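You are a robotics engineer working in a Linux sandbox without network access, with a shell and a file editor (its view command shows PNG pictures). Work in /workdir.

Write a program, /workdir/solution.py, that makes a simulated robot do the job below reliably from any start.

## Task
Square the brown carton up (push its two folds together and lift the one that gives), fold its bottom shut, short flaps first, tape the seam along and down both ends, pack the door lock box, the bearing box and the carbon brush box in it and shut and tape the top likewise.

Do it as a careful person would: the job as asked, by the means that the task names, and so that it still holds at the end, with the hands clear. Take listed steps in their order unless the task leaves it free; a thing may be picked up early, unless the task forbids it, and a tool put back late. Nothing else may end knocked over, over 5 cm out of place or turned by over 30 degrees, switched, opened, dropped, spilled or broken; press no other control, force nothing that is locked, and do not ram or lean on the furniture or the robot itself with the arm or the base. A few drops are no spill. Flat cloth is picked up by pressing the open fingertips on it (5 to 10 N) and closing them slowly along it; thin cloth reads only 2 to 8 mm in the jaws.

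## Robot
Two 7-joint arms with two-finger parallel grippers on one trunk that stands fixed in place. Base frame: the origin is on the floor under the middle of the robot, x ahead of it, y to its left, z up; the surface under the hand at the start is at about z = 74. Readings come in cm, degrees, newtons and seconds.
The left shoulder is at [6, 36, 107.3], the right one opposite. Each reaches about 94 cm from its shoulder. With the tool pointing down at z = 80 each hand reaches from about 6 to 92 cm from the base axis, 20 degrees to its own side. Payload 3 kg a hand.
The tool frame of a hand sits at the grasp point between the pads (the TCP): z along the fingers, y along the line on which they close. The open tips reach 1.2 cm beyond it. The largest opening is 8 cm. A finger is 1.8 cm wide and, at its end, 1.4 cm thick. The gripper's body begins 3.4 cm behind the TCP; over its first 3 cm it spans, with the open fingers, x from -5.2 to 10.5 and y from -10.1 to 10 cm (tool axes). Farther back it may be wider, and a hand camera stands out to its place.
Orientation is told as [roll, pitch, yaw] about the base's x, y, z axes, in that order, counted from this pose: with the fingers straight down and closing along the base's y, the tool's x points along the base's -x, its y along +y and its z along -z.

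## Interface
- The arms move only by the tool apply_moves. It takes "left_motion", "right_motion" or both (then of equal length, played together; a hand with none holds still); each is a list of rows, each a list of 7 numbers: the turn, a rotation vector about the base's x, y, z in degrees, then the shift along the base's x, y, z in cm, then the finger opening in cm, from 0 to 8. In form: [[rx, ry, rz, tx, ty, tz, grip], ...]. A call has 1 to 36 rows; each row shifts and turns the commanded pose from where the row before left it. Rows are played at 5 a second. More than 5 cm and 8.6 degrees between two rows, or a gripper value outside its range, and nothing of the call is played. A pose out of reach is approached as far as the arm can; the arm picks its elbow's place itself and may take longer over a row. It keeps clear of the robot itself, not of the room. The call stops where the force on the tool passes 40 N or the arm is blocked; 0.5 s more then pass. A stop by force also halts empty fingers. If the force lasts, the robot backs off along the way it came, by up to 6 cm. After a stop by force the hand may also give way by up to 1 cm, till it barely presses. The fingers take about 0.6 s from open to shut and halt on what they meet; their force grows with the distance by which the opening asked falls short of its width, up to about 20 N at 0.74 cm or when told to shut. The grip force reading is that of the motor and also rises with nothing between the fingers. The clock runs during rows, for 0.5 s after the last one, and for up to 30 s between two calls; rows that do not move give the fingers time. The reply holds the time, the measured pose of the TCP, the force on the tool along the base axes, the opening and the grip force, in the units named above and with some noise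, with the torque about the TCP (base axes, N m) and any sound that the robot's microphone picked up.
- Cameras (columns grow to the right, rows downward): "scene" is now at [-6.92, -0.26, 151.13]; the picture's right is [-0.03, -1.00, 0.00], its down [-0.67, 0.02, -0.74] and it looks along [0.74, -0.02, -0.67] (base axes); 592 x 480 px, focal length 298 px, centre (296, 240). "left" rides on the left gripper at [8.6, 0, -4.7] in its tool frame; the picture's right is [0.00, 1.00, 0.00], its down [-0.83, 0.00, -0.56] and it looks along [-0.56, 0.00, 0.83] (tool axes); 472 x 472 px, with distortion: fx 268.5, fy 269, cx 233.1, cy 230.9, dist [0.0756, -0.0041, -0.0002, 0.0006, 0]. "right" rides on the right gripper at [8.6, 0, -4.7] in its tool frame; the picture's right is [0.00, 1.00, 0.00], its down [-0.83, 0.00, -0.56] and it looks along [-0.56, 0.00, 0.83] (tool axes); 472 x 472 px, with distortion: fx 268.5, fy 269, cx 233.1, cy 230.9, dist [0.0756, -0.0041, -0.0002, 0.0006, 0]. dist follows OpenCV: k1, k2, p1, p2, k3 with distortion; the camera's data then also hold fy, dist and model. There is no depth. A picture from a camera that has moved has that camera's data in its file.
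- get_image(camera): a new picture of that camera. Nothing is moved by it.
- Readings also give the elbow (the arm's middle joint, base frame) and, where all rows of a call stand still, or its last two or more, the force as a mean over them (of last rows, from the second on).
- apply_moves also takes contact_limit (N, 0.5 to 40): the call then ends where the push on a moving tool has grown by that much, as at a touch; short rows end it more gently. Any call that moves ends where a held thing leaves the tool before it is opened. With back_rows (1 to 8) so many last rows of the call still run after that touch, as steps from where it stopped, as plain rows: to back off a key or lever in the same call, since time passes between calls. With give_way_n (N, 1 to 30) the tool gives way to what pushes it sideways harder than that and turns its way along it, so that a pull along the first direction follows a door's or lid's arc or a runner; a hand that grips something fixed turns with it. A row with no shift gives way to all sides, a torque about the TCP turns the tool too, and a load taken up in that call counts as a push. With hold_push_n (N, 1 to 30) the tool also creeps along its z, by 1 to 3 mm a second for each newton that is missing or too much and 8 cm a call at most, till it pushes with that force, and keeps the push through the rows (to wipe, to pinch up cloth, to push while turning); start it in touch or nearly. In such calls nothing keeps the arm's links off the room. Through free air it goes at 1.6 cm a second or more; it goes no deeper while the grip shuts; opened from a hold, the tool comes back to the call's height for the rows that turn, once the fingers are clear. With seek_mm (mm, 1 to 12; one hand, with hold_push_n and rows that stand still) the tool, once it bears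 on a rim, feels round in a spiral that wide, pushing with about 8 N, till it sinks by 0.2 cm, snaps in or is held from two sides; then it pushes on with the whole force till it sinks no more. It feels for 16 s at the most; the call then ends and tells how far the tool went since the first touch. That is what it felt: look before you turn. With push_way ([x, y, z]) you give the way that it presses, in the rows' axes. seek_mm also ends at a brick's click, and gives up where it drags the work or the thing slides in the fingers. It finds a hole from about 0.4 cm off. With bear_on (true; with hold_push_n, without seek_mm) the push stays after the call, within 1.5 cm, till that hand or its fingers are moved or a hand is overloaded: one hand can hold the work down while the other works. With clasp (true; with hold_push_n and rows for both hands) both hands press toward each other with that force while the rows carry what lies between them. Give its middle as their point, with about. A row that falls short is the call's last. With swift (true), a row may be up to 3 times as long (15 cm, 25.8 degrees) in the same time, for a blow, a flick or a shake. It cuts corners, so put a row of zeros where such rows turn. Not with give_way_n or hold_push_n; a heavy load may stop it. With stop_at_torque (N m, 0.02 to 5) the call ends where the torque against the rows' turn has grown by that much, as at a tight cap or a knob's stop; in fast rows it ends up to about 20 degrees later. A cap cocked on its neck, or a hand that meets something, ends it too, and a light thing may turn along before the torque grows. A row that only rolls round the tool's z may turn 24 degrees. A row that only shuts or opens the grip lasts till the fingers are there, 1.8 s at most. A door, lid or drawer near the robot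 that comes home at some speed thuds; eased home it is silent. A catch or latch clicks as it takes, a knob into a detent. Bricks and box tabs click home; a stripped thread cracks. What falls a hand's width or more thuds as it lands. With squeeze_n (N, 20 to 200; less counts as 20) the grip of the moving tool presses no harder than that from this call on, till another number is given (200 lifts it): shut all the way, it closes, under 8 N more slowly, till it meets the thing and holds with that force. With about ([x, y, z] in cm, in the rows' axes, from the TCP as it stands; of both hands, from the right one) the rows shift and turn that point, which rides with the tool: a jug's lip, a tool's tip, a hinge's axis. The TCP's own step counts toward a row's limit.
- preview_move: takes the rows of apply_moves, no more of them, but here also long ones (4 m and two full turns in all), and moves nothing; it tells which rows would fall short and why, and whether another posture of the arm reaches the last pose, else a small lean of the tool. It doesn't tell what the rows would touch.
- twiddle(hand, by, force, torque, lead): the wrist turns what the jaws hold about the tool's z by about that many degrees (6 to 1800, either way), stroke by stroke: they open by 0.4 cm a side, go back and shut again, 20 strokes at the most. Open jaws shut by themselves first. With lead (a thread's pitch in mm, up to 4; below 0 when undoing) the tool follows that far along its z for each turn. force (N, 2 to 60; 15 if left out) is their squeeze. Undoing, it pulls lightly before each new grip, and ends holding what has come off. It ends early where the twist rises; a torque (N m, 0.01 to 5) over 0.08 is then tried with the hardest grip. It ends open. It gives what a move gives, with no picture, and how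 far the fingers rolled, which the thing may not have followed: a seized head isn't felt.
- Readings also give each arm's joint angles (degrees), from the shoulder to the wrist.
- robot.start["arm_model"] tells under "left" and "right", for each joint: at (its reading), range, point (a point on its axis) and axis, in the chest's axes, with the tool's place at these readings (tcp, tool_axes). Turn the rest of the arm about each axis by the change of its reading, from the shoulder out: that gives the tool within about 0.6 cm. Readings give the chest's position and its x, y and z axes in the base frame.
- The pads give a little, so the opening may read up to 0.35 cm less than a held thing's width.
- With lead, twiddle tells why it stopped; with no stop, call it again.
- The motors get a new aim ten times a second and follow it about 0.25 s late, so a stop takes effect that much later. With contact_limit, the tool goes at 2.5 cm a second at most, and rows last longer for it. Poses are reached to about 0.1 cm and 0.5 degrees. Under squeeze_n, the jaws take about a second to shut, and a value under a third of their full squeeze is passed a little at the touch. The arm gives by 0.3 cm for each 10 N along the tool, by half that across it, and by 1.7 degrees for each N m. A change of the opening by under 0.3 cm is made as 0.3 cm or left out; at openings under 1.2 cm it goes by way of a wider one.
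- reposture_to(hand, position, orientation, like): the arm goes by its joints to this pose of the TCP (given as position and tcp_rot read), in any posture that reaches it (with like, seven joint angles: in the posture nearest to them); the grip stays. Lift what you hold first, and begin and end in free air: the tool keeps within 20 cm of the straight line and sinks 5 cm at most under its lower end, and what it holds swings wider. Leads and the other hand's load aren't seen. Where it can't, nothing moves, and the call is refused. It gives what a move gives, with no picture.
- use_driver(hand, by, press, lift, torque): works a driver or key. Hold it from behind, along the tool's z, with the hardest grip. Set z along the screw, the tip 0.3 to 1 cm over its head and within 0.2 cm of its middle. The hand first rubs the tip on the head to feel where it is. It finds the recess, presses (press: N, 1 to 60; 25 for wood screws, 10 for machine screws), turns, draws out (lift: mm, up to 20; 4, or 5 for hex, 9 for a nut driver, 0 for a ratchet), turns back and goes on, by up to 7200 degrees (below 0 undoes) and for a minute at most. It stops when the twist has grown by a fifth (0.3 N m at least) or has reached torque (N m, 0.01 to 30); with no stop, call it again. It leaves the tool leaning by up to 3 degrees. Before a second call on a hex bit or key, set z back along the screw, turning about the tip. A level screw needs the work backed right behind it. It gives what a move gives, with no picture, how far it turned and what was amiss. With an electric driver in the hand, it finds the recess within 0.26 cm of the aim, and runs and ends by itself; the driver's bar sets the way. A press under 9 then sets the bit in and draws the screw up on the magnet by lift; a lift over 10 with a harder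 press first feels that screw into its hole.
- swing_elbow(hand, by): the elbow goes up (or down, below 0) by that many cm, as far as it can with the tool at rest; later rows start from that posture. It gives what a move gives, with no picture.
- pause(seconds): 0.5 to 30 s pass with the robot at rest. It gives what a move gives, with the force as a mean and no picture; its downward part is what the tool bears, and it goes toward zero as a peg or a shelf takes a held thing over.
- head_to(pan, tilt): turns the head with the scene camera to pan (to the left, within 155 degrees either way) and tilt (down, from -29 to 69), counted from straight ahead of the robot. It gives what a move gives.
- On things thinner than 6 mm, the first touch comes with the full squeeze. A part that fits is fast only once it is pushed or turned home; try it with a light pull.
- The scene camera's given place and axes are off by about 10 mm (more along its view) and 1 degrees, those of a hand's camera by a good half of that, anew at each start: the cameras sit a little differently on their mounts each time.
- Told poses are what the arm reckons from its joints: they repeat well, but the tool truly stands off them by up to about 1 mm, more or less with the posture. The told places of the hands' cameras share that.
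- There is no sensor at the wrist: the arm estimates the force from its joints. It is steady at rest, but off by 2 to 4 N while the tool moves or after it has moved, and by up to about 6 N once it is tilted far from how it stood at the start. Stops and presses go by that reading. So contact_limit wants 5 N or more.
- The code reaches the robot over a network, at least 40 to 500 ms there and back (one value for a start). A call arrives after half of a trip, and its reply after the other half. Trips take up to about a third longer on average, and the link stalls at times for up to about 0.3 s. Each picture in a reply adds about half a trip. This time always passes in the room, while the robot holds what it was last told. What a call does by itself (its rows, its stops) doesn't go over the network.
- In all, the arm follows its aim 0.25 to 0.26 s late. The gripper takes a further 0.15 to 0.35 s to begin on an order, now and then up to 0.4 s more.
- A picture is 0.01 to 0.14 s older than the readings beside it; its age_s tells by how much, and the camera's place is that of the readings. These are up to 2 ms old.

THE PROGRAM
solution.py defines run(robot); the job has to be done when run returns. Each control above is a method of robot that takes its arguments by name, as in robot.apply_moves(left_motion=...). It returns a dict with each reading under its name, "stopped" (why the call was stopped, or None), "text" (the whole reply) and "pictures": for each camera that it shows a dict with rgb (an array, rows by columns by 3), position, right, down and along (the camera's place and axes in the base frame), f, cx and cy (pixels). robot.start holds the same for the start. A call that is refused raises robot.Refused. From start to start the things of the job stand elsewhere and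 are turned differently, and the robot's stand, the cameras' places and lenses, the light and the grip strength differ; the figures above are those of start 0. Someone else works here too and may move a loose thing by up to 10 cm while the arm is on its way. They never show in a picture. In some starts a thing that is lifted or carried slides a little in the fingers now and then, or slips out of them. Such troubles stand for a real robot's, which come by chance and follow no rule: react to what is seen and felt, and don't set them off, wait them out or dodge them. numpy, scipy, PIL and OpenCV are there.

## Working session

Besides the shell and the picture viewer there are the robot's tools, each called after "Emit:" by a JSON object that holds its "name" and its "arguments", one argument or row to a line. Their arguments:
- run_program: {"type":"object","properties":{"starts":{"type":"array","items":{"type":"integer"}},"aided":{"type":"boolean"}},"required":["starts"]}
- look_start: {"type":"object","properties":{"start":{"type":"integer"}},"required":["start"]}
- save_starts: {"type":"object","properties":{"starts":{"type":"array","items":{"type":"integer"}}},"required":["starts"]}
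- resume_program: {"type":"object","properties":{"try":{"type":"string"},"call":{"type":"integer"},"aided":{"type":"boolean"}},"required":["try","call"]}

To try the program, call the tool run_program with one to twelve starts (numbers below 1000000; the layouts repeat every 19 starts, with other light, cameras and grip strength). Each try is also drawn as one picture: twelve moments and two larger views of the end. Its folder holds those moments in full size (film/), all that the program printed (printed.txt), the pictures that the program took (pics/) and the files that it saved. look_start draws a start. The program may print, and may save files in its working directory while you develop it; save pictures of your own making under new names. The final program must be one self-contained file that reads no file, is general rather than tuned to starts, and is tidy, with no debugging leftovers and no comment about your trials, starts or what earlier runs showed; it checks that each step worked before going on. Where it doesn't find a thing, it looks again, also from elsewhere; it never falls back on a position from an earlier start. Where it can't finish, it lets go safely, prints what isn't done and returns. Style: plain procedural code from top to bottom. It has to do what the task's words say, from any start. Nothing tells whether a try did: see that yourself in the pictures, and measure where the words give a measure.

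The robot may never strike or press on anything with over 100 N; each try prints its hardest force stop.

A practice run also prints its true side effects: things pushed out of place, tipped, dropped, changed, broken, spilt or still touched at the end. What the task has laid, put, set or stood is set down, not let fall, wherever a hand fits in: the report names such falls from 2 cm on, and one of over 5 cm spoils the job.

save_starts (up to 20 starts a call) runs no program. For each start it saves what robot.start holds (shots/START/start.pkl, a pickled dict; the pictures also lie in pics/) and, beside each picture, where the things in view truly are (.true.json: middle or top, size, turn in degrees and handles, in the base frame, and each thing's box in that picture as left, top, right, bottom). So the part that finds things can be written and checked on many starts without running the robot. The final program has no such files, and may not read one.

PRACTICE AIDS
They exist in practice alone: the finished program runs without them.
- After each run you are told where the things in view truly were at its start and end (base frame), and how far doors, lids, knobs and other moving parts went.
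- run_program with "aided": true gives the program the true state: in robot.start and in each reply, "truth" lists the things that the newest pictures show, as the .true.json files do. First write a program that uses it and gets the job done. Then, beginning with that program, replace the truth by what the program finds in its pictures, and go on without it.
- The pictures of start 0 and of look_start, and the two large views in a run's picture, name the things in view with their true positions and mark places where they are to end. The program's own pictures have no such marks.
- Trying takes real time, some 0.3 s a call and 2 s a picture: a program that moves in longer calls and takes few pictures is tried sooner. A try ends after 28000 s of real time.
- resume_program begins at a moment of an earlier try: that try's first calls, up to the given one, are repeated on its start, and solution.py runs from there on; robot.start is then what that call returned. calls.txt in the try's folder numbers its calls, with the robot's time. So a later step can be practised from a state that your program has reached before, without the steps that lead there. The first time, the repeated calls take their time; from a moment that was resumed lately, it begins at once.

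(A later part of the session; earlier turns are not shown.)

Emit:
{"name": "run_program", "arguments": {
  "starts": [162,168],
  "aided": true
}}

```text
start 162: the program ran to its end; ended at 1123 s after 455 calls; force stops 0; side effects: none; picture: runs/092_start162/film.png
truly, at the start (base frame, cm): brown carton middle [71.9, -15.2, 74.2], turned -78.0 degrees; door lock box middle [76.0, 19.3, 76.0], turned -92.0 degrees; brown carton inside top [67.5, -16.1, 81.3], turned -78.0 degrees; bearing box middle [75.4, 6.2, 75.0], turned 16.0 degrees; carbon brush box middle [86.0, 3.9, 75.3], turned 80.0 degrees; brown carton back bottom flap middle [66.3, -30.6, 75.1], turned to 0.0 degrees (shut 90.0, open 0.0); brown carton front bottom flap middle [63.5, -16.9, 74.2], turned to 0.0 degrees (shut 90.0, open 0.0); brown carton left bottom flap middle [63.2, -13.9, 74.8], turned to 0.0 degrees (shut 90.0, open 0.0); brown carton back wall middle [74.8, -28.9, 75.1], turned to 178.0 degrees (shut 90.0, open 0.0); brown carton left wall middle [71.3, -12.2, 74.8], turned to 2.0 degrees (shut 90.0, open 0.0); brown carton back top flap middle [83.2, -27.1, 75.1], turned to 0.0 degrees (shut 90.0, open 0.0); red tape gun middle [77.2, -57.0, 76.9], turned 26.0 degrees; brown carton front top flap middle [80.4, -13.4, 74.2], turned to 0.0 degrees (shut 90.0, open 0.0)
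truly, at the end (base frame, cm): brown carton middle [64.0, 1.3, 79.2], turned 1.0 degrees
truly, parts that move: brown carton back bottom flap turns from 90 (shut) to 0 (open) degrees: 0 at the start, 0 to 90.4 on the way, 90.1 at the end; brown carton front bottom flap turns from 90 (shut) to 0 (open) degrees: 0 at the start, -0.1 to 90.3 on the way, 90.1 at the end; brown carton left bottom flap turns from 90 (shut) to 0 (open) degrees: 0 at the start, 0 to 167 on the way, 89.7 at the end; brown carton back wall turns from 90 (shut) to 0 (open) degrees: 178 at the start, 45 to 178 on the way, 91.9 at the end; brown carton left wall turns from 90 (shut) to 0 (open) degrees: 2 at the start, 2 to 135 on the way, 88.1 at the end; brown carton back top flap turns from 90 (shut) to 0 (open) degrees: 0 at the start, -100 to 90.4 on the way, 90.2 at the end; brown carton front top flap turns from 90 (shut) to 0 (open) degrees: 0 at the start, -96.9 to 90.4 on the way, 90.3 at the end; brown carton left top flap turns from 90 (shut) to 0 (open) degrees: 0 at the start, -100.4 to 164.2 on the way, 90 at the end
the carbon brush box slipped from the fingers
ALL DONE 1122.6

start 168: the program ran to its end; ended at 815 s after 342 calls; force stops 0; side effects: none; picture: runs/092_start168/film.png
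truly, at the start (base frame, cm): brown carton middle [69.6, -18.4, 74.2], turned -50.0 degrees; door lock box middle [62.8, -0.7, 76.0], turned -179.0 degrees; brown carton inside top [66.2, -21.2, 81.3], turned -50.0 degrees; bearing box middle [73.0, -0.2, 75.0], turned 3.0 degrees; carbon brush box middle [67.3, 14.2, 75.3], turned -37.0 degrees; brown carton left bottom flap middle [61.4, -21.3, 74.8], turned to 0.0 degrees (shut 90.0, open 0.0); brown carton front bottom flap middle [63.0, -23.9, 74.2], turned to 0.0 degrees (shut 90.0, open 0.0); brown carton left wall middle [67.7, -16.1, 74.8], turned to 2.0 degrees (shut 90.0, open 0.0); brown carton back bottom flap middle [71.9, -34.7, 75.1], turned to 0.0 degrees (shut 90.0, open 0.0); brown carton back wall middle [78.5, -29.2, 75.1], turned to 178.0 degrees (shut 90.0, open 0.0); brown carton left top flap middle [74.1, -10.8, 74.8], turned to 0.0 degrees (shut 90.0, open 0.0); brown carton front top flap middle [76.3, -12.9, 74.2], turned to 0.0 degrees (shut 90.0, open 0.0); brown carton back top flap middle [85.2, -23.7, 75.1], turned to 0.0 degrees (shut 90.0, open 0.0)
truly, at the end (base frame, cm): brown carton middle [63.9, -2.3, 79.2], turned -1.0 degrees; brown carton back top flap middle [64.2, -13.1, 84.3], turned to 90.2 degrees (shut 90.0, open 0.0)
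truly, parts that move: brown carton left bottom flap turns from 90 (shut) to 0 (open) degrees: 0 at the start, 0 to 166.1 on the way, 89.7 at the end; brown carton front bottom flap turns from 90 (shut) to 0 (open) degrees: 0 at the start, 0 to 90.4 on the way, 90 at the end; brown carton left wall turns from 90 (shut) to 0 (open) degrees: 2 at the start, 2 to 135 on the way, 88.2 at the end; brown carton back bottom flap turns from 90 (shut) to 0 (open) degrees: 0 at the start, 0 to 90.4 on the way, 90 at the end; brown carton back wall turns from 90 (shut) to 0 (open) degrees: 178 at the start, 45 to 178 on the way, 91.8 at the end; brown carton left top flap turns from 90 (shut) to 0 (open) degrees: 0 at the start, -99.6 to 167 on the way, 90 at the end; brown carton front top flap turns from 90 (shut) to 0 (open) degrees: 0 at the start, -98.2 to 90.3 on the way, 90.3 at the end; brown carton back top flap turns from 90 (shut) to 0 (open) degrees: 0 at the start, -99 to 90.4 on the way, 90.2 at the end
ALL DONE 814.5
```

```bash
cd /workdir/runs && python - <<'E'
import cv2,numpy as np,glob
ims=[]
for d,ns in (('091_start162',['345_left','346_right','350_right','353_left','354_right','358_right']),('091_start168',None)):
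    if ns is None:
        fs=sorted(glob.glob(d+'/pics/*.png')); names=[f.split('/')[-1][:-4] for f in fs]; ns=names[-15:-9]
    ims.append(np.hstack([cv2.putText(cv2.resize(cv2.imread('%s/pics/%s.png'%(d,n))[40:310,100:370],(300,300)),n,(4,18),0,0.6,(0,255,255),2) for n in ns]))
cv2.imwrite('/tmp/m.png',np.vstack(ims))
E
sed -n '296,359p' 091_start162/calls.txt | awk '{printf "%s:%s%s ",$1,$2,substr($4,1,1)}'; echo; grep -n "^#\|elbow" 092_start162/debug.txt | cut -c1-200
```

```text
296:709.5a 297:709.8g 298:710.2g 299:714.3a 300:718.4a 301:720.0a 302:720.2g 303:722.0a 304:725.5a 305:725.7g 306:726.1g 307:730.2a 308:734.3a 309:735.9a 310:736.2g 311:739.8a 312:740.1g 313:743.9a 314:744.2g 315:745.6a 316:748.3a 317:750.0a 318:751.3p 319:751.5g 320:753.4a 321:753.6g 322:755.4a 323:756.3a 324:760.5a 325:763.4a 326:763.7g 327:765.3a 328:767.7a 329:771.6a 330:774.6a 331:775.8a 332:781.3a 333:786.6a 334:788.5a 335:797.2a 336:800.2a 337:801.9a 338:803.8a 339:806.5a 340:807.6a 341:808.6a 342:810.4a 343:812.6a 344:816.5a 345:817.9a 346:822.6a 347:828.1a 348:831.3a 349:834.0a 350:839.4a 351:839.6g 352:843.2a 353:848.0r 354:852.9r 355:853.1g 356:853.5g 357:857.6a 358:857.8g 359:862.0a 
1:# 0 look over the table call 0 t 0.0
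9:# 1 make room call 12 t 14.0
77:# 2 square the carton up call 72 t 140.4
112:# 3 stand it bottom up call 100 t 219.6
125:# 4 fold the bottom shut call 111 t 248.6
150:# 5 tape the bottom call 133 t 306.8
208:# 6 turn the carton over call 180 t 417.9
233:# 7 bend the top flaps out call 202 t 477.2
256:# 8 pack the boxes call 224 t 534.0
305:# 9 fold the top shut call 273 t 626.5
329:   elbow right [-102.9, 26.6, 125.8, 127.0, -17.3, 59.3, -23.6] [30.0, -14.8, -12.8, 127.2, 4.9, 57.8, -40.2] [6.72, -37.69, 139.9] 697.4
348:# 10 tape the top call 310 t 736.9
390:   elbow right [28.1, -36.0, -37.2, 144.7, -22.5, 66.9, 5.8] [-26.2, -29.1, 11.7, 145.7, 6.5, 62.8, -18.8] [-0.69, -30.78, 138.8] 808.0
419:   elbow right [62.7, 36.7, -77.9, 84.9, 35.7, 87.1, 13.7] [9.8, 14.5, -4.1, 87.1, 1.0, 78.4, 33.8] [21.82, -33.9, 135.8] 869.9
533:   elbow left [-36.8, -13.6, 61.4, 118.1, 20.9, 59.3, -39.3] [16.7, -6.5, 11.7, 118.9, 7.9, 56.6, -30.2] [9.79, 33.08, 139.59] 1112.8
537:# 11 put the gun back call 452 t 1112.8
```

View /tmp/m.png

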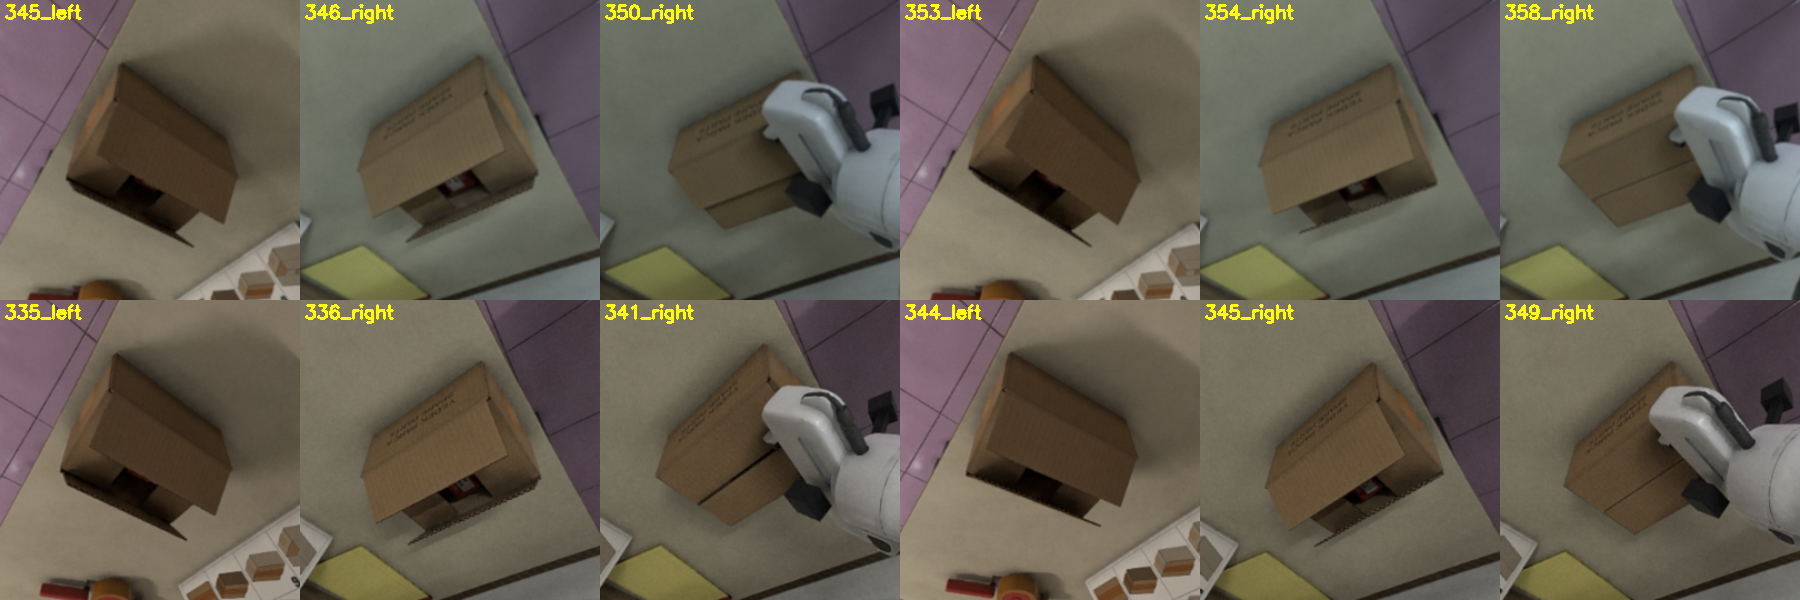

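```bash
cd /workdir/runs && sed -n '348,540p' 092_start162/debug.txt | grep -v "^      c" | cut -c1-210 | head -70
```

```text
# 10 tape the top call 310 t 736.9
  see fit carton [63.7 -6.5] -0.2 share 0.69 [ 0  0 -1 -1 -1] moved [ 0.  -0.2] ERR [-0.12 -0.38] -0.2 babof=90 batf=90 baw=92 fbof=90 ftf=90 lbof=90 ltf=90 lw=88 rtf=90
  see fit_gun tape gun [ 74.6 -60.3] 25.1 share 0.86 [] moved [ 0.1 -0.1] ERR [-0.35 -0.03] 0.1 
  see fit_gun tape gun [ 65.3 -64.9] 206.8 share 0.58 [] moved [-9.2 -4.8] ERR [-9.7  -4.65] 1.8 
  see fit_gun tape gun [ 74.6 -60.8] 23.8 share 0.55 [] moved [ 0.2 -0.6] ERR [-0.34 -0.51] -1.2 
  see fit_gun tape gun [ 65.7 -64.8] 204.8 share 0.24 [] moved [-8.8 -4.6] ERR [-9.3  -4.52] -0.2 
  see still_at tape gun [ 74.5 -60.6] 25.2 share 0.86 [] moved [-0.2 -0.3] ERR [-0.5  -0.38] 0.2 
  seat tape gun 0.836 0.997
a held thing slipped from the fingers
  see fit_gun tape gun [83.8 -0.1] -71.1 share 0.23 [] moved [ 7.1 12.9] ERR [-10.2   -0.07] -9.1 
  see fit_gun tape gun [89.6 -2.6] 208.9 share 0.41 [] moved [12.9 10.4] ERR [-4.4 -2.6] 0.9 
  see fit_gun tape gun [67.6 -2.1] 0.4 share 0.37 [] moved [-9.  10.8] ERR [-26.34  -2.11] -27.6 
  see fit_gun tape gun [85.1 -5.2] 209.9 share 0.25 [] moved [8.4 7.7] ERR [-8.89 -5.22] 1.9 
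  see fit_gun tape gun [97.   1.2] 56.2 share 0.33 [] moved [20.3 14.2] ERR [3.   1.25] 28.2 
  see fit_gun tape gun [93.8 -0.3] 207.4 share 0.79 [] moved [17.1 12.7] ERR [-0.18 -0.24] -0.6 
  see fit_gun tape gun [61.5  2.7] 90.0 share 0.34 [] moved [-15.2  15.7] ERR [-32.5    2.73] -28.0 
  see fit_gun tape gun [92.3 -1. ] 207.2 share 0.76 [] moved [15.7 12. ] ERR [-1.63 -0.93] -0.8 
  see fit_gun tape gun [93.8 -0.2] 206.9 share 0.81 [] moved [0.  0.1] ERR [-0.16 -0.14] -1.1 
  see fit_gun tape gun [103.2   4.3] 383.4 share 0.65 [] moved [9.4 4.5] ERR [9.19 4.29] -4.6 
  see fit_gun tape gun [94.4  1. ] 200.2 share 0.49 [] moved [0.6 1.3] ERR [0.45 1.02] -7.8 
  see fit_gun tape gun [107.5   5.9] 380.6 share 0.56 [] moved [13.7  6.1] ERR [13.57  5.87] -7.4 
   elbow right [28.1, -36.0, -37.2, 144.7, -22.5, 66.9, 5.8] [-26.2, -29.1, 11.7, 145.7, 6.5, 62.8, -18.8] [-0.69, -30.78, 138.8] 808.0
  see fit_gun tape gun [ 80.9 -40.9] -232.7 share 0.30 [] moved [8.9 8.1] ERR [ 0.94 -9.72] 11.3 
  see fit_gun tape gun [ 80.1 -41.9] 117.1 share 0.29 [] moved [8.1 7.1] ERR [  0.12 -10.8 ] 1.1 
  see fit_gun tape gun [ 79.4 -43.2] -48.2 share 0.17 [] moved [7.4 5.8] ERR [ -0.58 -12.05] 15.8 
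  see fit_gun tape gun [ 81.8 -41.2] -58.8 share 0.16 [] moved [9.8 7.8] ERR [  1.84 -10.04] 5.2 
  see fit_gun tape gun [ 79.7 -31.2] -153.8 share 0.83 [] moved [ 7.7 17.8] ERR [-0.24 -0.06] 0.2 
  see fit_gun tape gun [ 83.1 -29.5] 27.1 share 0.35 [] moved [11.1 19.5] ERR [3.15 1.61] 1.1 
  see fit_gun tape gun [ 77.7 -32.1] -154.3 share 0.68 [] moved [ 5.7 16.9] ERR [-2.3  -0.97] -0.3 
  see fit_gun tape gun [ 80.2 -31.8] 68.5 share 0.24 [] moved [ 8.2 17.2] ERR [ 0.18 -0.62] 42.5 
  see fit_gun tape gun [ 79.8 -31.3] -154.4 share 0.99 [] moved [ 0.1 -0.1] ERR [-0.14 -0.16] -0.4 
  see fit_gun tape gun [ 89.2 -26.9] 24.6 share 0.73 [] moved [9.4 4.3] ERR [9.21 4.25] -1.4 
  see fit_gun tape gun [ 80.3 -30.8] -156.4 share 0.52 [] moved [0.6 0.4] ERR [0.34 0.32] -2.4 
  see fit_gun tape gun [ 88.7 -27.1] 22.1 share 0.44 [] moved [9.  4.1] ERR [8.72 4.08] -3.9 
   elbow right [62.7, 36.7, -77.9, 84.9, 35.7, 87.1, 13.7] [9.8, 14.5, -4.1, 87.1, 1.0, 78.4, 33.8] [21.82, -33.9, 135.8] 869.9
  see fit_gun tape gun [ 73.3 -50.6] -170.6 share 0.94 [] moved [ 1.3 -1.6] ERR [-0.37 -0.16] -0.6 
  see fit_gun tape gun [ 83.9 -48.8] 9.5 share 0.73 [] moved [11.9  0.2] ERR [10.16  1.58] -0.5 
  see fit_gun tape gun [ 74.3 -50.4] -170.6 share 0.63 [] moved [ 2.3 -1.4] ERR [ 0.57 -0.02] -0.6 
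  see fit_gun tape gun [ 83.9 -48.9] 8.8 share 0.70 [] moved [11.9  0.1] ERR [10.25  1.55] -1.2 
  see fit_gun tape gun [ 74.1 -60. ] -80.8 share 0.79 [] moved [-0.3  0.2] ERR [-0.26 -0.15] 0.2 
  see fit_gun tape gun [ 72.6 -49.7] 97.3 share 0.55 [] moved [-1.9 10.4] ERR [-1.86 10.08] -1.7 
  see fit_gun tape gun [ 75.3 -64. ] -80.4 share 0.36 [] moved [ 0.8 -3.9] ERR [ 0.86 -4.2 ] 0.6 
  see fit_gun tape gun [ 72.3 -50.2] 96.5 share 0.31 [] moved [-2.2  9.9] ERR [-2.1   9.58] -2.5 
  see fit_gun tape gun [ 74.3 -60.3] 8.7 share 0.76 [] moved [-0.1 -0.2] ERR [-0.31 -0.14] -0.3 
  see fit_gun tape gun [ 63.9 -62. ] 189.6 share 0.61 [] moved [-10.5  -1.9] ERR [-10.7   -1.84] 0.6 
  see fit_gun tape gun [ 74.  -60.2] 11.1 share 0.68 [] moved [-0.4 -0. ] ERR [-0.6   0.01] 2.1 
  see fit_gun tape gun [ 64.6 -62. ] 188.5 share 0.58 [] moved [-9.9 -1.8] ERR [-10.07  -1.78] -0.5 
  see fit_gun tape gun [ 74.5 -60.1] 25.3 share 0.84 [] moved [-0.   0.1] ERR [-0.25 -0.1 ] -0.7 
  see fit_gun tape gun [ 65.1 -64.7] 207.1 share 0.56 [] moved [-9.3 -4.6] ERR [-9.6  -4.77] 1.1 
  see fit_gun tape gun [ 74.4 -60.5] 24.4 share 0.51 [] moved [-0.1 -0.3] ERR [-0.3  -0.53] -1.6 
  see fit_gun tape gun [ 65.5 -64.5] 204.5 share 0.26 [] moved [-9.  -4.3] ERR [-9.21 -4.5 ] -1.5 
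  see fit carton [62.7 11.2] -0.8 share 0.78 [ 0  0 -3 -3 -2] moved [-1.   0.2] ERR [-0.13 -0.28] 0.2 babof=90 batf=50 baw=92 fbof=90 ftf=51 lbof=90 ltf=88 lw=88 rtf=88 rw=88
  see fit carton [62.6 11.2] -0.9 share 0.92 [ 0  0  6  4 -2] moved [-1.   0.2] ERR [-0.17 -0.28] 0.1 babof=90 batf=50 baw=92 fbof=90 ftf=51 lbof=90 ltf=88 lw=88 rtf=88 rw=88
tape [ 2.  3.  3. 19. 13. 19. 17. 18. 16.  2.  2.  2.  5.]
  see fit carton [64.  -6.2] 0.4 share 0.98 [ 0  0  5  8 -2] moved [ 0.  -0.2] ERR [-0.17 -0.29] 0.4 babof=90 batf=49 baw=92 fbof=90 ftf=50 lbof=90 ltf=88 lw=88 rtf=88
  see fit carton [64.  -6.2] 0.4 share 0.98 [ 0  0  5  8 -2] moved [ 0.  -0.2] ERR [-0.17 -0.29] 0.4 babof=90 batf=49 baw=92 fbof=90 ftf=50 lbof=90 ltf=88 lw=88 rtf=88
  see fit carton [64.1 -6.3] 0.4 share 0.69 [ 0  0 -1 -1 -1] moved [ 0.  -0.1] ERR [-0.15 -0.4 ] 0.4 babof=90 batf=90 baw=92 fbof=90 ftf=90 lbof=90 ltf=90 lw=88 rtf=90
  see fit_gun tape gun [ 74.5 -60.1] 25.4 share 0.88 [] moved [-0. -0.] ERR [-0.26 -0.1 ] -0.6 
  see fit_gun tape gun [ 65.1 -64.8] 207.4 share 0.55 [] moved [-9.4 -4.7] ERR [-9.6 -4.8] 1.4 
  see fit_gun tape gun [ 74.4 -60.5] 24.1 share 0.45 [] moved [-0.  -0.5] ERR [-0.27 -0.59] -1.9 
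  see fit_gun tape gun [ 61.7 -66.3] 204.3 share 0.56 [] moved [-12.8  -6.2] ERR [-13.05  -6.32] -1.7 
  see still_at tape gun [ 74.2 -60.5] 25.5 share 0.85 [] moved [-0.2 -0.4] ERR [-0.49 -0.51] -0.5 
  seat tape gun 0.835 0.996
  seat tape gun 0.835 0.988
far wall t1044 | l [57.5, -6.3, 86.0] F[2, 0, 21] w6.93 q[38, 32, 2, 111, -83, 26, 115] | r [76.7, -5.2, 99.3] F[3, -3, -5] w2.22 q[-15, 51, 38, 82, 62, 58, 54] rip
touch 1.1034670290027293
third t1058 | l [57.5, -6.3, 86.0] F[0, 1, 21] w7.0 q[38, 32, 2, 111, -83, 26, 114] | r [62.6, -5.2, 103.1] F[-1, -3, 6] w2.2 q[-30, 26, 50, 118, 84, 54, 18] rip, rip, rip
beside t1065 | l [63.1, -0.2, 85.9] F[1, 3, 26] w8.01 q[-16, 48, 48, 110, 37, 22, -107] | r [62.6, -5.2, 103.1] F[-1, 0, 7] w2.2 q[-30, 26, 50, 118, 84, 54, 18] 
corner t1076 | l [63.2, -0.2, 85.9] F[1, 3, 25] w7.99 q[-16, 48, 48, 110, 37, 22, -107] | r [36.2, -5.3, 92.8] F[-1, -2, -5] w2.2 q[-36, 8, 60, 162, 122, 72, -60] rip, rip, rip, rip
in t1077 | l [63.2, -0.2, 85.9] F[2, 3, 26] w7.99 q[-16, 48, 48, 110, 37, 22, -107] | r [36.3, -5.3, 90.4] F[-11, -4, -4] w2.2 q[-35, 20, 55, 159, 118, 69, -75] rip
```

Emit:
{"name": "run_program", "arguments": {
  "starts": [160,169,162,165,167,151,150,152],
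  "aided": true
}}

```text
start 160: the program ran to its end; ended at 1061 s after 497 calls; force stops 1, the hardest at 40 N; side effects: none; picture: runs/093_start160/film.png
truly, at the start (base frame, cm): brown carton middle [64.2, -8.7, 74.2], turned -100.0 degrees; door lock box middle [59.4, 23.7, 76.0], turned -119.0 degrees; brown carton inside top [59.8, -7.9, 81.3], turned -100.0 degrees; bearing box middle [82.6, 18.4, 75.0], turned 117.0 degrees; carbon brush box middle [72.6, 14.9, 75.3], turned 25.0 degrees; brown carton back wall middle [61.8, -22.4, 75.1], turned to 178.0 degrees (shut 90.0, open 0.0); brown carton back bottom flap middle [53.3, -21.0, 75.1], turned to 0.0 degrees (shut 90.0, open 0.0); brown carton back top flap middle [70.3, -23.9, 75.1], turned to 0.0 degrees (shut 90.0, open 0.0); brown carton front bottom flap middle [55.7, -7.2, 74.2], turned to 0.0 degrees (shut 90.0, open 0.0); brown carton left wall middle [64.7, -5.7, 74.8], turned to 2.0 degrees (shut 90.0, open 0.0); brown carton front top flap middle [72.7, -10.1, 74.2], turned to 0.0 degrees (shut 90.0, open 0.0); brown carton left bottom flap middle [56.6, -4.3, 74.8], turned to 0.0 degrees (shut 90.0, open 0.0); brown carton left top flap middle [72.8, -7.1, 74.8], turned to 0.0 degrees (shut 90.0, open 0.0); red tape gun middle [86.9, -50.5, 76.9], turned -5.0 degrees
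truly, at the end (base frame, cm): brown carton middle [63.2, 1.4, 79.2], turned -2.0 degrees; carbon brush box middle [63.6, -4.6, 81.6], turned 89.0 degrees; brown carton back top flap middle [63.2, -10.3, 86.6], turned to 49.7 degrees (shut 90.0, open 0.0); brown carton front top flap middle [63.1, -1.3, 86.6], turned to 49.6 degrees (shut 90.0, open 0.0); brown carton left top flap middle [56.5, -5.4, 84.0], turned to 88.1 degrees (shut 90.0, open 0.0); brown carton back wall middle [63.1, -13.0, 79.2], turned to 91.8 degrees (shut 90.0, open 0.0); brown carton right top flap middle [69.8, -6.2, 84.0], turned to 88.1 degrees (shut 90.0, open 0.0); brown carton left wall middle [53.0, -5.4, 79.2], turned to 88.2 degrees (shut 90.0, open 0.0)
truly, parts that move: brown carton back wall turns from 90 (shut) to 0 (open) degrees: 178 at the start, 45 to 178 on the way, 91.8 at the end; brown carton back bottom flap turns from 90 (shut) to 0 (open) degrees: 0 at the start, 0 to 90.4 on the way, 90 at the end; brown carton back top flap turns from 90 (shut) to 0 (open) degrees: 0 at the start, -99.8 to 90.3 on the way, 49.7 at the end; brown carton front bottom flap turns from 90 (shut) to 0 (open) degrees: 0 at the start, -0.2 to 90.3 on the way, 90 at the end; brown carton left wall turns from 90 (shut) to 0 (open) degrees: 2 at the start, 2 to 135 on the way, 88.2 at the end; brown carton front top flap turns from 90 (shut) to 0 (open) degrees: 0 at the start, -99.8 to 90.3 on the way, 49.6 at the end; brown carton left bottom flap turns from 90 (shut) to 0 (open) degrees: 0 at the start, 0 to 167.5 on the way, 89.7 at the end; brown carton left top flap turns from 90 (shut) to 0 (open) degrees: 0 at the start, -99.6 to 165.9 on the way, 88.1 at the end
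the tape gun slid in the fingers
the tape gun slid in the fingers
the tape gun slid in the fingers
the tape gun slid in the fingers
the tape gun slid in the fingers
NOT DONE: tape the top - Trouble('the tape does not hold') | line ['tape_shut:1365']

start 169: the program ran to its end; ended at 792 s after 356 calls; force stops 0; side effects: none; picture: runs/093_start169/film.png
truly, at the start (base frame, cm): brown carton middle [75.6, -16.2, 74.2], turned -123.0 degrees; door lock box middle [68.1, 13.5, 76.0], turned -76.0 degrees; brown carton inside top [71.8, -13.8, 81.3], turned -123.0 degrees; bearing box middle [65.8, 1.3, 75.0], turned -97.0 degrees; carbon brush box middle [87.4, 9.0, 75.3], turned 104.0 degrees; brown carton back bottom flap middle [60.7, -23.2, 75.1], turned to 0.0 degrees (shut 90.0, open 0.0); brown carton back wall middle [67.9, -27.9, 75.1], turned to 178.0 degrees (shut 90.0, open 0.0); brown carton left bottom flap middle [70.3, -9.2, 74.8], turned to 0.0 degrees (shut 90.0, open 0.0); brown carton front bottom flap middle [68.4, -11.5, 74.2], turned to 0.0 degrees (shut 90.0, open 0.0); brown carton back top flap middle [75.1, -32.6, 75.1], turned to 0.0 degrees (shut 90.0, open 0.0); brown carton left wall middle [77.2, -13.7, 74.8], turned to 2.0 degrees (shut 90.0, open 0.0); brown carton front top flap middle [82.8, -20.9, 74.2], turned to 0.0 degrees (shut 90.0, open 0.0); brown carton left top flap middle [84.1, -18.2, 74.8], turned to 0.0 degrees (shut 90.0, open 0.0)
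truly, at the end (base frame, cm): brown carton middle [68.8, 1.3, 79.2], turned -1.0 degrees
truly, parts that move: brown carton back bottom flap turns from 90 (shut) to 0 (open) degrees: 0 at the start, 0 to 90.4 on the way, 90 at the end; brown carton back wall turns from 90 (shut) to 0 (open) degrees: 178 at the start, 45 to 178 on the way, 91.5 at the end; brown carton left bottom flap turns from 90 (shut) to 0 (open) degrees: 0 at the start, 0 to 165.5 on the way, 89.7 at the end; brown carton front bottom flap turns from 90 (shut) to 0 (open) degrees: 0 at the start, -0.2 to 90.3 on the way, 90 at the end; brown carton back top flap turns from 90 (shut) to 0 (open) degrees: 0 at the start, -100.3 to 90.3 on the way, 90.2 at the end; brown carton left wall turns from 90 (shut) to 0 (open) degrees: 2 at the start, 2 to 135 on the way, 88.5 at the end; brown carton front top flap turns from 90 (shut) to 0 (open) degrees: 0 at the start, -96.2 to 90.3 on the way, 90.3 at the end; brown carton left top flap turns from 90 (shut) to 0 (open) degrees: 0 at the start, -101.2 to 165 on the way, 90 at the end
ALL DONE 792.4

start 162: the program ran to its end; ended at 924 s after 395 calls; force stops 0; side effects: none; picture: runs/093_start162/film.png
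truly, at the start (base frame, cm): brown carton middle [71.9, -15.2, 74.2], turned -78.0 degrees; door lock box middle [76.0, 19.3, 76.0], turned -92.0 degrees; brown carton inside top [67.5, -16.1, 81.3], turned -78.0 degrees; bearing box middle [75.4, 6.2, 75.0], turned 16.0 degrees; carbon brush box middle [86.0, 3.9, 75.3], turned 80.0 degrees; brown carton back bottom flap middle [66.3, -30.6, 75.1], turned to 0.0 degrees (shut 90.0, open 0.0); brown carton front bottom flap middle [63.5, -16.9, 74.2], turned to 0.0 degrees (shut 90.0, open 0.0); brown carton left bottom flap middle [63.2, -13.9, 74.8], turned to 0.0 degrees (shut 90.0, open 0.0); brown carton back wall middle [74.8, -28.9, 75.1], turned to 178.0 degrees (shut 90.0, open 0.0); brown carton left wall middle [71.3, -12.2, 74.8], turned to 2.0 degrees (shut 90.0, open 0.0); brown carton back top flap middle [83.2, -27.1, 75.1], turned to 0.0 degrees (shut 90.0, open 0.0); red tape gun middle [77.2, -57.0, 76.9], turned 26.0 degrees; brown carton front top flap middle [80.4, -13.4, 74.2], turned to 0.0 degrees (shut 90.0, open 0.0)
truly, at the end (base frame, cm): brown carton middle [62.9, 1.0, 79.2], turned 0.0 degrees
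truly, parts that move: brown carton back bottom flap turns from 90 (shut) to 0 (open) degrees: 0 at the start, 0 to 90.4 on the way, 90 at the end; brown carton front bottom flap turns from 90 (shut) to 0 (open) degrees: 0 at the start, 0 to 90.3 on the way, 90 at the end; brown carton left bottom flap turns from 90 (shut) to 0 (open) degrees: 0 at the start, 0 to 166.8 on the way, 89.7 at the end; brown carton back wall turns from 90 (shut) to 0 (open) degrees: 178 at the start, 45 to 178 on the way, 92.2 at the end; brown carton left wall turns from 90 (shut) to 0 (open) degrees: 2 at the start, 2 to 135 on the way, 87.8 at the end; brown carton back top flap turns from 90 (shut) to 0 (open) degrees: 0 at the start, -100 to 90.3 on the way, 90.2 at the end; brown carton front top flap turns from 90 (shut) to 0 (open) degrees: 0 at the start, -97.3 to 90.4 on the way, 90.3 at the end; brown carton left top flap turns from 90 (shut) to 0 (open) degrees: 0 at the start, -100.8 to 164.8 on the way, 90 at the end
the door lock box slipped from the fingers
ALL DONE 923.5

start 165: the program ran to its end; ended at 871 s after 340 calls; force stops 0; side effects: none; picture: runs/093_start165/film.png
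truly, at the start (base frame, cm): door lock box middle [60.4, 18.7, 76.0], turned -15.0 degrees; brown carton inside top [64.0, -7.3, 81.3], turned -89.0 degrees; bearing box middle [76.6, 14.8, 75.0], turned 44.0 degrees; carbon brush box middle [83.6, 31.3, 75.3], turned -51.0 degrees; brown carton back bottom flap middle [60.1, -21.4, 75.1], turned to 0.0 degrees (shut 90.0, open 0.0); brown carton back wall middle [68.7, -21.2, 75.1], turned to 178.0 degrees (shut 90.0, open 0.0); brown carton front bottom flap middle [59.8, -7.4, 74.2], turned to 0.0 degrees (shut 90.0, open 0.0); brown carton left bottom flap middle [60.1, -4.4, 74.8], turned to 0.0 degrees (shut 90.0, open 0.0); brown carton left wall middle [68.4, -4.2, 74.8], turned to 2.0 degrees (shut 90.0, open 0.0); brown carton back top flap middle [77.4, -21.1, 75.1], turned to 0.0 degrees (shut 90.0, open 0.0); brown carton front top flap middle [77.1, -7.1, 74.2], turned to 0.0 degrees (shut 90.0, open 0.0); brown carton left top flap middle [76.6, -4.1, 74.8], turned to 0.0 degrees (shut 90.0, open 0.0); red tape gun middle [78.4, -40.1, 76.9], turned 24.0 degrees
truly, at the end (base frame, cm): brown carton middle [64.0, 9.0, 79.2], turned 0.0 degrees; brown carton front top flap middle [64.0, 5.4, 84.3], turned to 90.3 degrees (shut 90.0, open 0.0); brown carton left top flap middle [57.6, 1.9, 83.9], turned to 90.1 degrees (shut 90.0, open 0.0)
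truly, parts that move: brown carton back bottom flap turns from 90 (shut) to 0 (open) degrees: 0 at the start, 0 to 90.3 on the way, 90 at the end; brown carton back wall turns from 90 (shut) to 0 (open) degrees: 178 at the start, 45 to 178 on the way, 91.9 at the end; brown carton front bottom flap turns from 90 (shut) to 0 (open) degrees: 0 at the start, -0.1 to 90.4 on the way, 90 at the end; brown carton left bottom flap turns from 90 (shut) to 0 (open) degrees: 0 at the start, 0 to 166.2 on the way, 89.7 at the end; brown carton left wall turns from 90 (shut) to 0 (open) degrees: 2 at the start, 2 to 135 on the way, 88.1 at the end; brown carton back top flap turns from 90 (shut) to 0 (open) degrees: 0 at the start, -97.7 to 90.4 on the way, 90.2 at the end; brown carton front top flap turns from 90 (shut) to 0 (open) degrees: 0 at the start, -99.1 to 90.4 on the way, 90.3 at the end; brown carton left top flap turns from 90 (shut) to 0 (open) degrees: 0 at the start, -98.1 to 166.8 on the way, 90.1 at the end
ALL DONE 870.7

start 167: the program ran to its end; ended at 1056 s after 437 calls; force stops 0; side effects: none; picture: runs/093_start167/film.png
truly, at the start (base frame, cm): brown carton middle [72.9, -14.0, 74.2], turned -118.0 degrees; door lock box middle [78.6, 14.5, 76.0], turned -93.0 degrees; brown carton inside top [68.9, -11.9, 81.3], turned -118.0 degrees; bearing box middle [56.9, 5.0, 75.0], turned -28.0 degrees; carbon brush box middle [73.2, 26.8, 75.3], turned -133.0 degrees; brown carton back bottom flap middle [58.7, -22.3, 75.1], turned to 0.0 degrees (shut 90.0, open 0.0); brown carton back wall middle [66.4, -26.3, 75.1], turned to 178.0 degrees (shut 90.0, open 0.0); brown carton front bottom flap middle [65.2, -9.9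, 74.2], turned to 0.0 degrees (shut 90.0, open 0.0); brown carton back top flap middle [74.0, -30.4, 75.1], turned to 0.0 degrees (shut 90.0, open 0.0); brown carton left bottom flap middle [67.0, -7.5, 74.8], turned to 0.0 degrees (shut 90.0, open 0.0); brown carton left wall middle [74.3, -11.3, 74.8], turned to 2.0 degrees (shut 90.0, open 0.0); brown carton front top flap middle [80.5, -18.0, 74.2], turned to 0.0 degrees (shut 90.0, open 0.0); brown carton left top flap middle [81.6, -15.1, 74.8], turned to 0.0 degrees (shut 90.0, open 0.0); red tape gun middle [79.4, -49.4, 76.9], turned 4.0 degrees
truly, at the end (base frame, cm): brown carton middle [63.9, 1.2, 79.2], turned 0.0 degrees
truly, parts that move: brown carton back bottom flap turns from 90 (shut) to 0 (open) degrees: 0 at the start, 0 to 90.3 on the way, 90 at the end; brown carton back wall turns from 90 (shut) to 0 (open) degrees: 178 at the start, 45 to 178 on the way, 92.4 at the end; brown carton front bottom flap turns from 90 (shut) to 0 (open) degrees: 0 at the start, 0 to 90.3 on the way, 90 at the end; brown carton back top flap turns from 90 (shut) to 0 (open) degrees: 0 at the start, -97.6 to 90.3 on the way, 90.2 at the end; brown carton left bottom flap turns from 90 (shut) to 0 (open) degrees: 0 at the start, 0 to 164.9 on the way, 89.7 at the end; brown carton left wall turns from 90 (shut) to 0 (open) degrees: 2 at the start, 2 to 135 on the way, 87.6 at the end; brown carton front top flap turns from 90 (shut) to 0 (open) degrees: 0 at the start, -99.5 to 90.4 on the way, 90.3 at the end; brown carton left top flap turns from 90 (shut) to 0 (open) degrees: 0 at the start, -99.7 to 165.9 on the way, 90 at the end
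the tape gun is not to be seen
ALL DONE 1056.0

start 151: the program ran to its end; ended at 841 s after 358 calls; force stops 0; side effects: none; picture: runs/093_start151/film.png
truly, at the start (base frame, cm): brown carton middle [74.1, -21.1, 74.2], turned -103.0 degrees; door lock box middle [78.8, -1.9, 76.0], turned -66.0 degrees; brown carton inside top [69.7, -20.1, 81.3], turned -103.0 degrees; bearing box middle [64.4, 15.0, 75.0], turned 71.0 degrees; carbon brush box middle [58.7, -0.1, 75.3], turned 49.0 degrees; brown carton back bottom flap middle [62.5, -32.7, 75.1], turned to 0.0 degrees (shut 90.0, open 0.0); brown carton front bottom flap middle [65.7, -19.1, 74.2], turned to 0.0 degrees (shut 90.0, open 0.0); brown carton back wall middle [70.9, -34.7, 75.1], turned to 178.0 degrees (shut 90.0, open 0.0); brown carton left bottom flap middle [66.8, -16.3, 74.8], turned to 0.0 degrees (shut 90.0, open 0.0); brown carton left wall middle [74.8, -18.2, 74.8], turned to 2.0 degrees (shut 90.0, open 0.0)
truly, at the end (base frame, cm): brown carton middle [63.8, -7.6, 79.2], turned -1.0 degrees; brown carton back top flap middle [64.2, -18.4, 84.3], turned to 90.2 degrees (shut 90.0, open 0.0); brown carton left top flap middle [57.4, -14.6, 83.9], turned to 90.0 degrees (shut 90.0, open 0.0); brown carton back wall middle [64.2, -22.0, 79.2], turned to 92.4 degrees (shut 90.0, open 0.0); brown carton left wall middle [53.8, -14.7, 79.2], turned to 87.6 degrees (shut 90.0, open 0.0)
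truly, parts that move: brown carton back bottom flap turns from 90 (shut) to 0 (open) degrees: 0 at the start, 0 to 90.4 on the way, 90 at the end; brown carton front bottom flap turns from 90 (shut) to 0 (open) degrees: 0 at the start, -0.3 to 90.3 on the way, 90 at the end; brown carton back wall turns from 90 (shut) to 0 (open) degrees: 178 at the start, 45 to 178 on the way, 92.4 at the end; brown carton left bottom flap turns from 90 (shut) to 0 (open) degrees: 0 at the start, 0 to 166.1 on the way, 89.7 at the end; brown carton left wall turns from 90 (shut) to 0 (open) degrees: 2 at the start, 2 to 135 on the way, 87.6 at the end; brown carton back top flap turns from 90 (shut) to 0 (open) degrees: 0 at the start, -98.3 to 90.3 on the way, 90.2 at the end; brown carton front top flap turns from 90 (shut) to 0 (open) degrees: 0 at the start, -98.9 to 90.4 on the way, 90.3 at the end; brown carton left top flap turns from 90 (shut) to 0 (open) degrees: 0 at the start, -99.7 to 165.9 on the way, 90 at the end
ALL DONE 841.1

start 150: the program ran to its end; ended at 302 s after 140 calls; force stops 4, the hardest at 51 N; side effects: none; picture: runs/093_start150/film.png
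truly, at the start (base frame, cm): brown carton middle [75.6, -16.2, 74.2], turned -123.0 degrees; door lock box middle [68.1, 13.5, 76.0], turned -76.0 degrees; brown carton inside top [71.8, -13.8, 81.3], turned -123.0 degrees; bearing box middle [65.8, 1.3, 75.0], turned -97.0 degrees; carbon brush box middle [87.4, 9.0, 75.3], turned 104.0 degrees; brown carton right bottom flap middle [59.4, -25.9, 74.4], turned to -0.0 degrees (shut 90.0, open 0.0); brown carton right wall middle [66.2, -30.4, 74.4], turned to 2.0 degrees (shut 90.0, open 0.0); brown carton back bottom flap middle [60.7, -23.2, 75.1], turned to 0.0 degrees (shut 90.0, open 0.0); brown carton back wall middle [67.9, -27.9, 75.1], turned to 178.0 degrees (shut 90.0, open 0.0); brown carton right top flap middle [73.2, -34.9, 74.4], turned to -0.0 degrees (shut 90.0, open 0.0); brown carton back top flap middle [75.1, -32.6, 75.1], turned to 0.0 degrees (shut 90.0, open 0.0); brown carton front bottom flap middle [68.4, -11.5, 74.2], turned to 0.0 degrees (shut 90.0, open 0.0); brown carton left bottom flap middle [70.3, -9.2, 74.8], turned to 0.0 degrees (shut 90.0, open 0.0); brown carton left wall middle [77.2, -13.7, 74.8], turned to 2.0 degrees (shut 90.0, open 0.0); red tape gun middle [84.7, -47.7, 76.9], turned 36.0 degrees; brown carton front top flap middle [82.8, -20.9, 74.2], turned to 0.0 degrees (shut 90.0, open 0.0)
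truly, at the end (base frame, cm): brown carton middle [71.0, 4.5, 86.1], turned 0.0 degrees; door lock box middle [61.0, 27.9, 76.0], turned -90.0 degrees; brown carton inside top [71.0, 11.6, 90.6], turned 0.0 degrees; bearing box middle [71.0, 26.0, 75.0], turned -90.0 degrees; carbon brush box middle [72.2, 35.0, 75.3], turned -180.0 degrees; brown carton back bottom flap middle [71.7, 18.8, 94.8], turned to 1.2 degrees (shut 90.0, open 0.0); brown carton left bottom flap middle [64.1, 11.5, 92.8], turned to 55.8 degrees (shut 90.0, open 0.0); brown carton front bottom flap middle [71.0, 4.5, 94.8], turned to 1.1 degrees (shut 90.0, open 0.0); brown carton right bottom flap middle [78.8, 11.8, 93.2], turned to 49.0 degrees (shut 90.0, open 0.0); brown carton left wall middle [61.2, 11.7, 86.1], turned to 87.3 degrees (shut 90.0, open 0.0); brown carton back wall middle [71.7, 18.8, 86.1], turned to 92.7 degrees (shut 90.0, open 0.0); brown carton right wall middle [81.5, 11.7, 86.1], turned to 87.3 degrees (shut 90.0, open 0.0); brown carton left top flap middle [61.2, 11.7, 77.9], turned to 0.0 degrees (shut 90.0, open 0.0); brown carton back top flap middle [71.7, 18.7, 77.5], turned to 1.6 degrees (shut 90.0, open 0.0)
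truly, parts that move: brown carton right bottom flap turns from 90 (shut) to 0 (open) degrees: -0 at the start, -0 to 80.3 on the way, 49 at the end; brown carton right wall turns from 90 (shut) to 0 (open) degrees: 2 at the start, 2 to 89.6 on the way, 87.3 at the end; brown carton back bottom flap turns from 90 (shut) to 0 (open) degrees: 0 at the start, -1.1 to 4 on the way, 1.2 at the end; brown carton back wall turns from 90 (shut) to 0 (open) degrees: 178 at the start, 45 to 178 on the way, 92.7 at the end; brown carton right top flap turns from 90 (shut) to 0 (open) degrees: -0 at the start, -0 to -0 on the way, -0 at the end; brown carton back top flap turns from 90 (shut) to 0 (open) degrees: 0 at the start, 0 to 1.6 on the way, 1.6 at the end; brown carton front bottom flap turns from 90 (shut) to 0 (open) degrees: 0 at the start, -1.2 to 4.6 on the way, 1.1 at the end; brown carton left bottom flap turns from 90 (shut) to 0 (open) degrees: 0 at the start, 0 to 80.7 on the way, 55.8 at the end
NOT DONE: fold the bottom shut - Trouble('the carton does not take the shape that it should') | line ['fold_shut:1404', 'reshape:1376']

start 152: the program ran to its end; ended at 893 s after 343 calls; force stops 0; side effects: none; picture: runs/093_start152/film.png
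truly, at the start (base frame, cm): brown carton middle [72.6, -25.1, 74.2], turned -67.0 degrees; door lock box middle [61.1, -6.4, 76.0], turned 73.0 degrees; brown carton inside top [68.5, -26.8, 81.3], turned -67.0 degrees; bearing box middle [73.2, -2.5, 75.0], turned 52.0 degrees; carbon brush box middle [78.8, 14.0, 75.3], turned 53.0 degrees; brown carton left bottom flap middle [63.9, -25.5, 74.8], turned to 0.0 degrees (shut 90.0, open 0.0); brown carton front bottom flap middle [64.7, -28.4, 74.2], turned to 0.0 degrees (shut 90.0, open 0.0); brown carton back bottom flap middle [70.1, -41.3, 75.1], turned to 0.0 degrees (shut 90.0, open 0.0); brown carton right bottom flap middle [71.7, -43.9, 74.4], turned to -0.0 degrees (shut 90.0, open 0.0); brown carton left wall middle [71.5, -22.3, 74.8], turned to 2.0 degrees (shut 90.0, open 0.0); brown carton back wall middle [78.1, -37.9, 75.1], turned to 178.0 degrees (shut 90.0, open 0.0); brown carton left top flap middle [79.1, -19.1, 74.8], turned to 0.0 degrees (shut 90.0, open 0.0); brown carton front top flap middle [80.6, -21.7, 74.2], turned to 0.0 degrees (shut 90.0, open 0.0); brown carton back top flap middle [86.0, -34.6, 75.1], turned to 0.0 degrees (shut 90.0, open 0.0); red tape gun middle [76.8, -58.2, 76.9], turned -11.0 degrees
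truly, at the end (base frame, cm): brown carton middle [68.8, -6.9, 79.2], turned 0.0 degrees; brown carton left top flap middle [62.4, -13.9, 83.9], turned to 90.0 degrees (shut 90.0, open 0.0); brown carton back top flap middle [69.2, -17.7, 84.3], turned to 90.1 degrees (shut 90.0, open 0.0); brown carton left wall middle [58.8, -14.0, 79.2], turned to 87.8 degrees (shut 90.0, open 0.0); brown carton back wall middle [69.2, -21.3, 79.2], turned to 92.2 degrees (shut 90.0, open 0.0)
truly, parts that move: brown carton left bottom flap turns from 90 (shut) to 0 (open) degrees: 0 at the start, 0 to 165.2 on the way, 89.7 at the end; brown carton front bottom flap turns from 90 (shut) to 0 (open) degrees: 0 at the start, 0 to 90.3 on the way, 90 at the end; brown carton back bottom flap turns from 90 (shut) to 0 (open) degrees: 0 at the start, 0 to 90.4 on the way, 90 at the end; brown carton right bottom flap turns from 90 (shut) to 0 (open) degrees: -0 at the start, -0 to 166.3 on the way, 89.7 at the end; brown carton left wall turns from 90 (shut) to 0 (open) degrees: 2 at the start, 2 to 135 on the way, 87.8 at the end; brown carton back wall turns from 90 (shut) to 0 (open) degrees: 178 at the start, 45 to 178 on the way, 92.2 at the end; brown carton left top flap turns from 90 (shut) to 0 (open) degrees: 0 at the start, -99 to 164.6 on the way, 90 at the end; brown carton front top flap turns from 90 (shut) to 0 (open) degrees: 0 at the start, -99.5 to 90.4 on the way, 90.3 at the end
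ALL DONE 893.1
```

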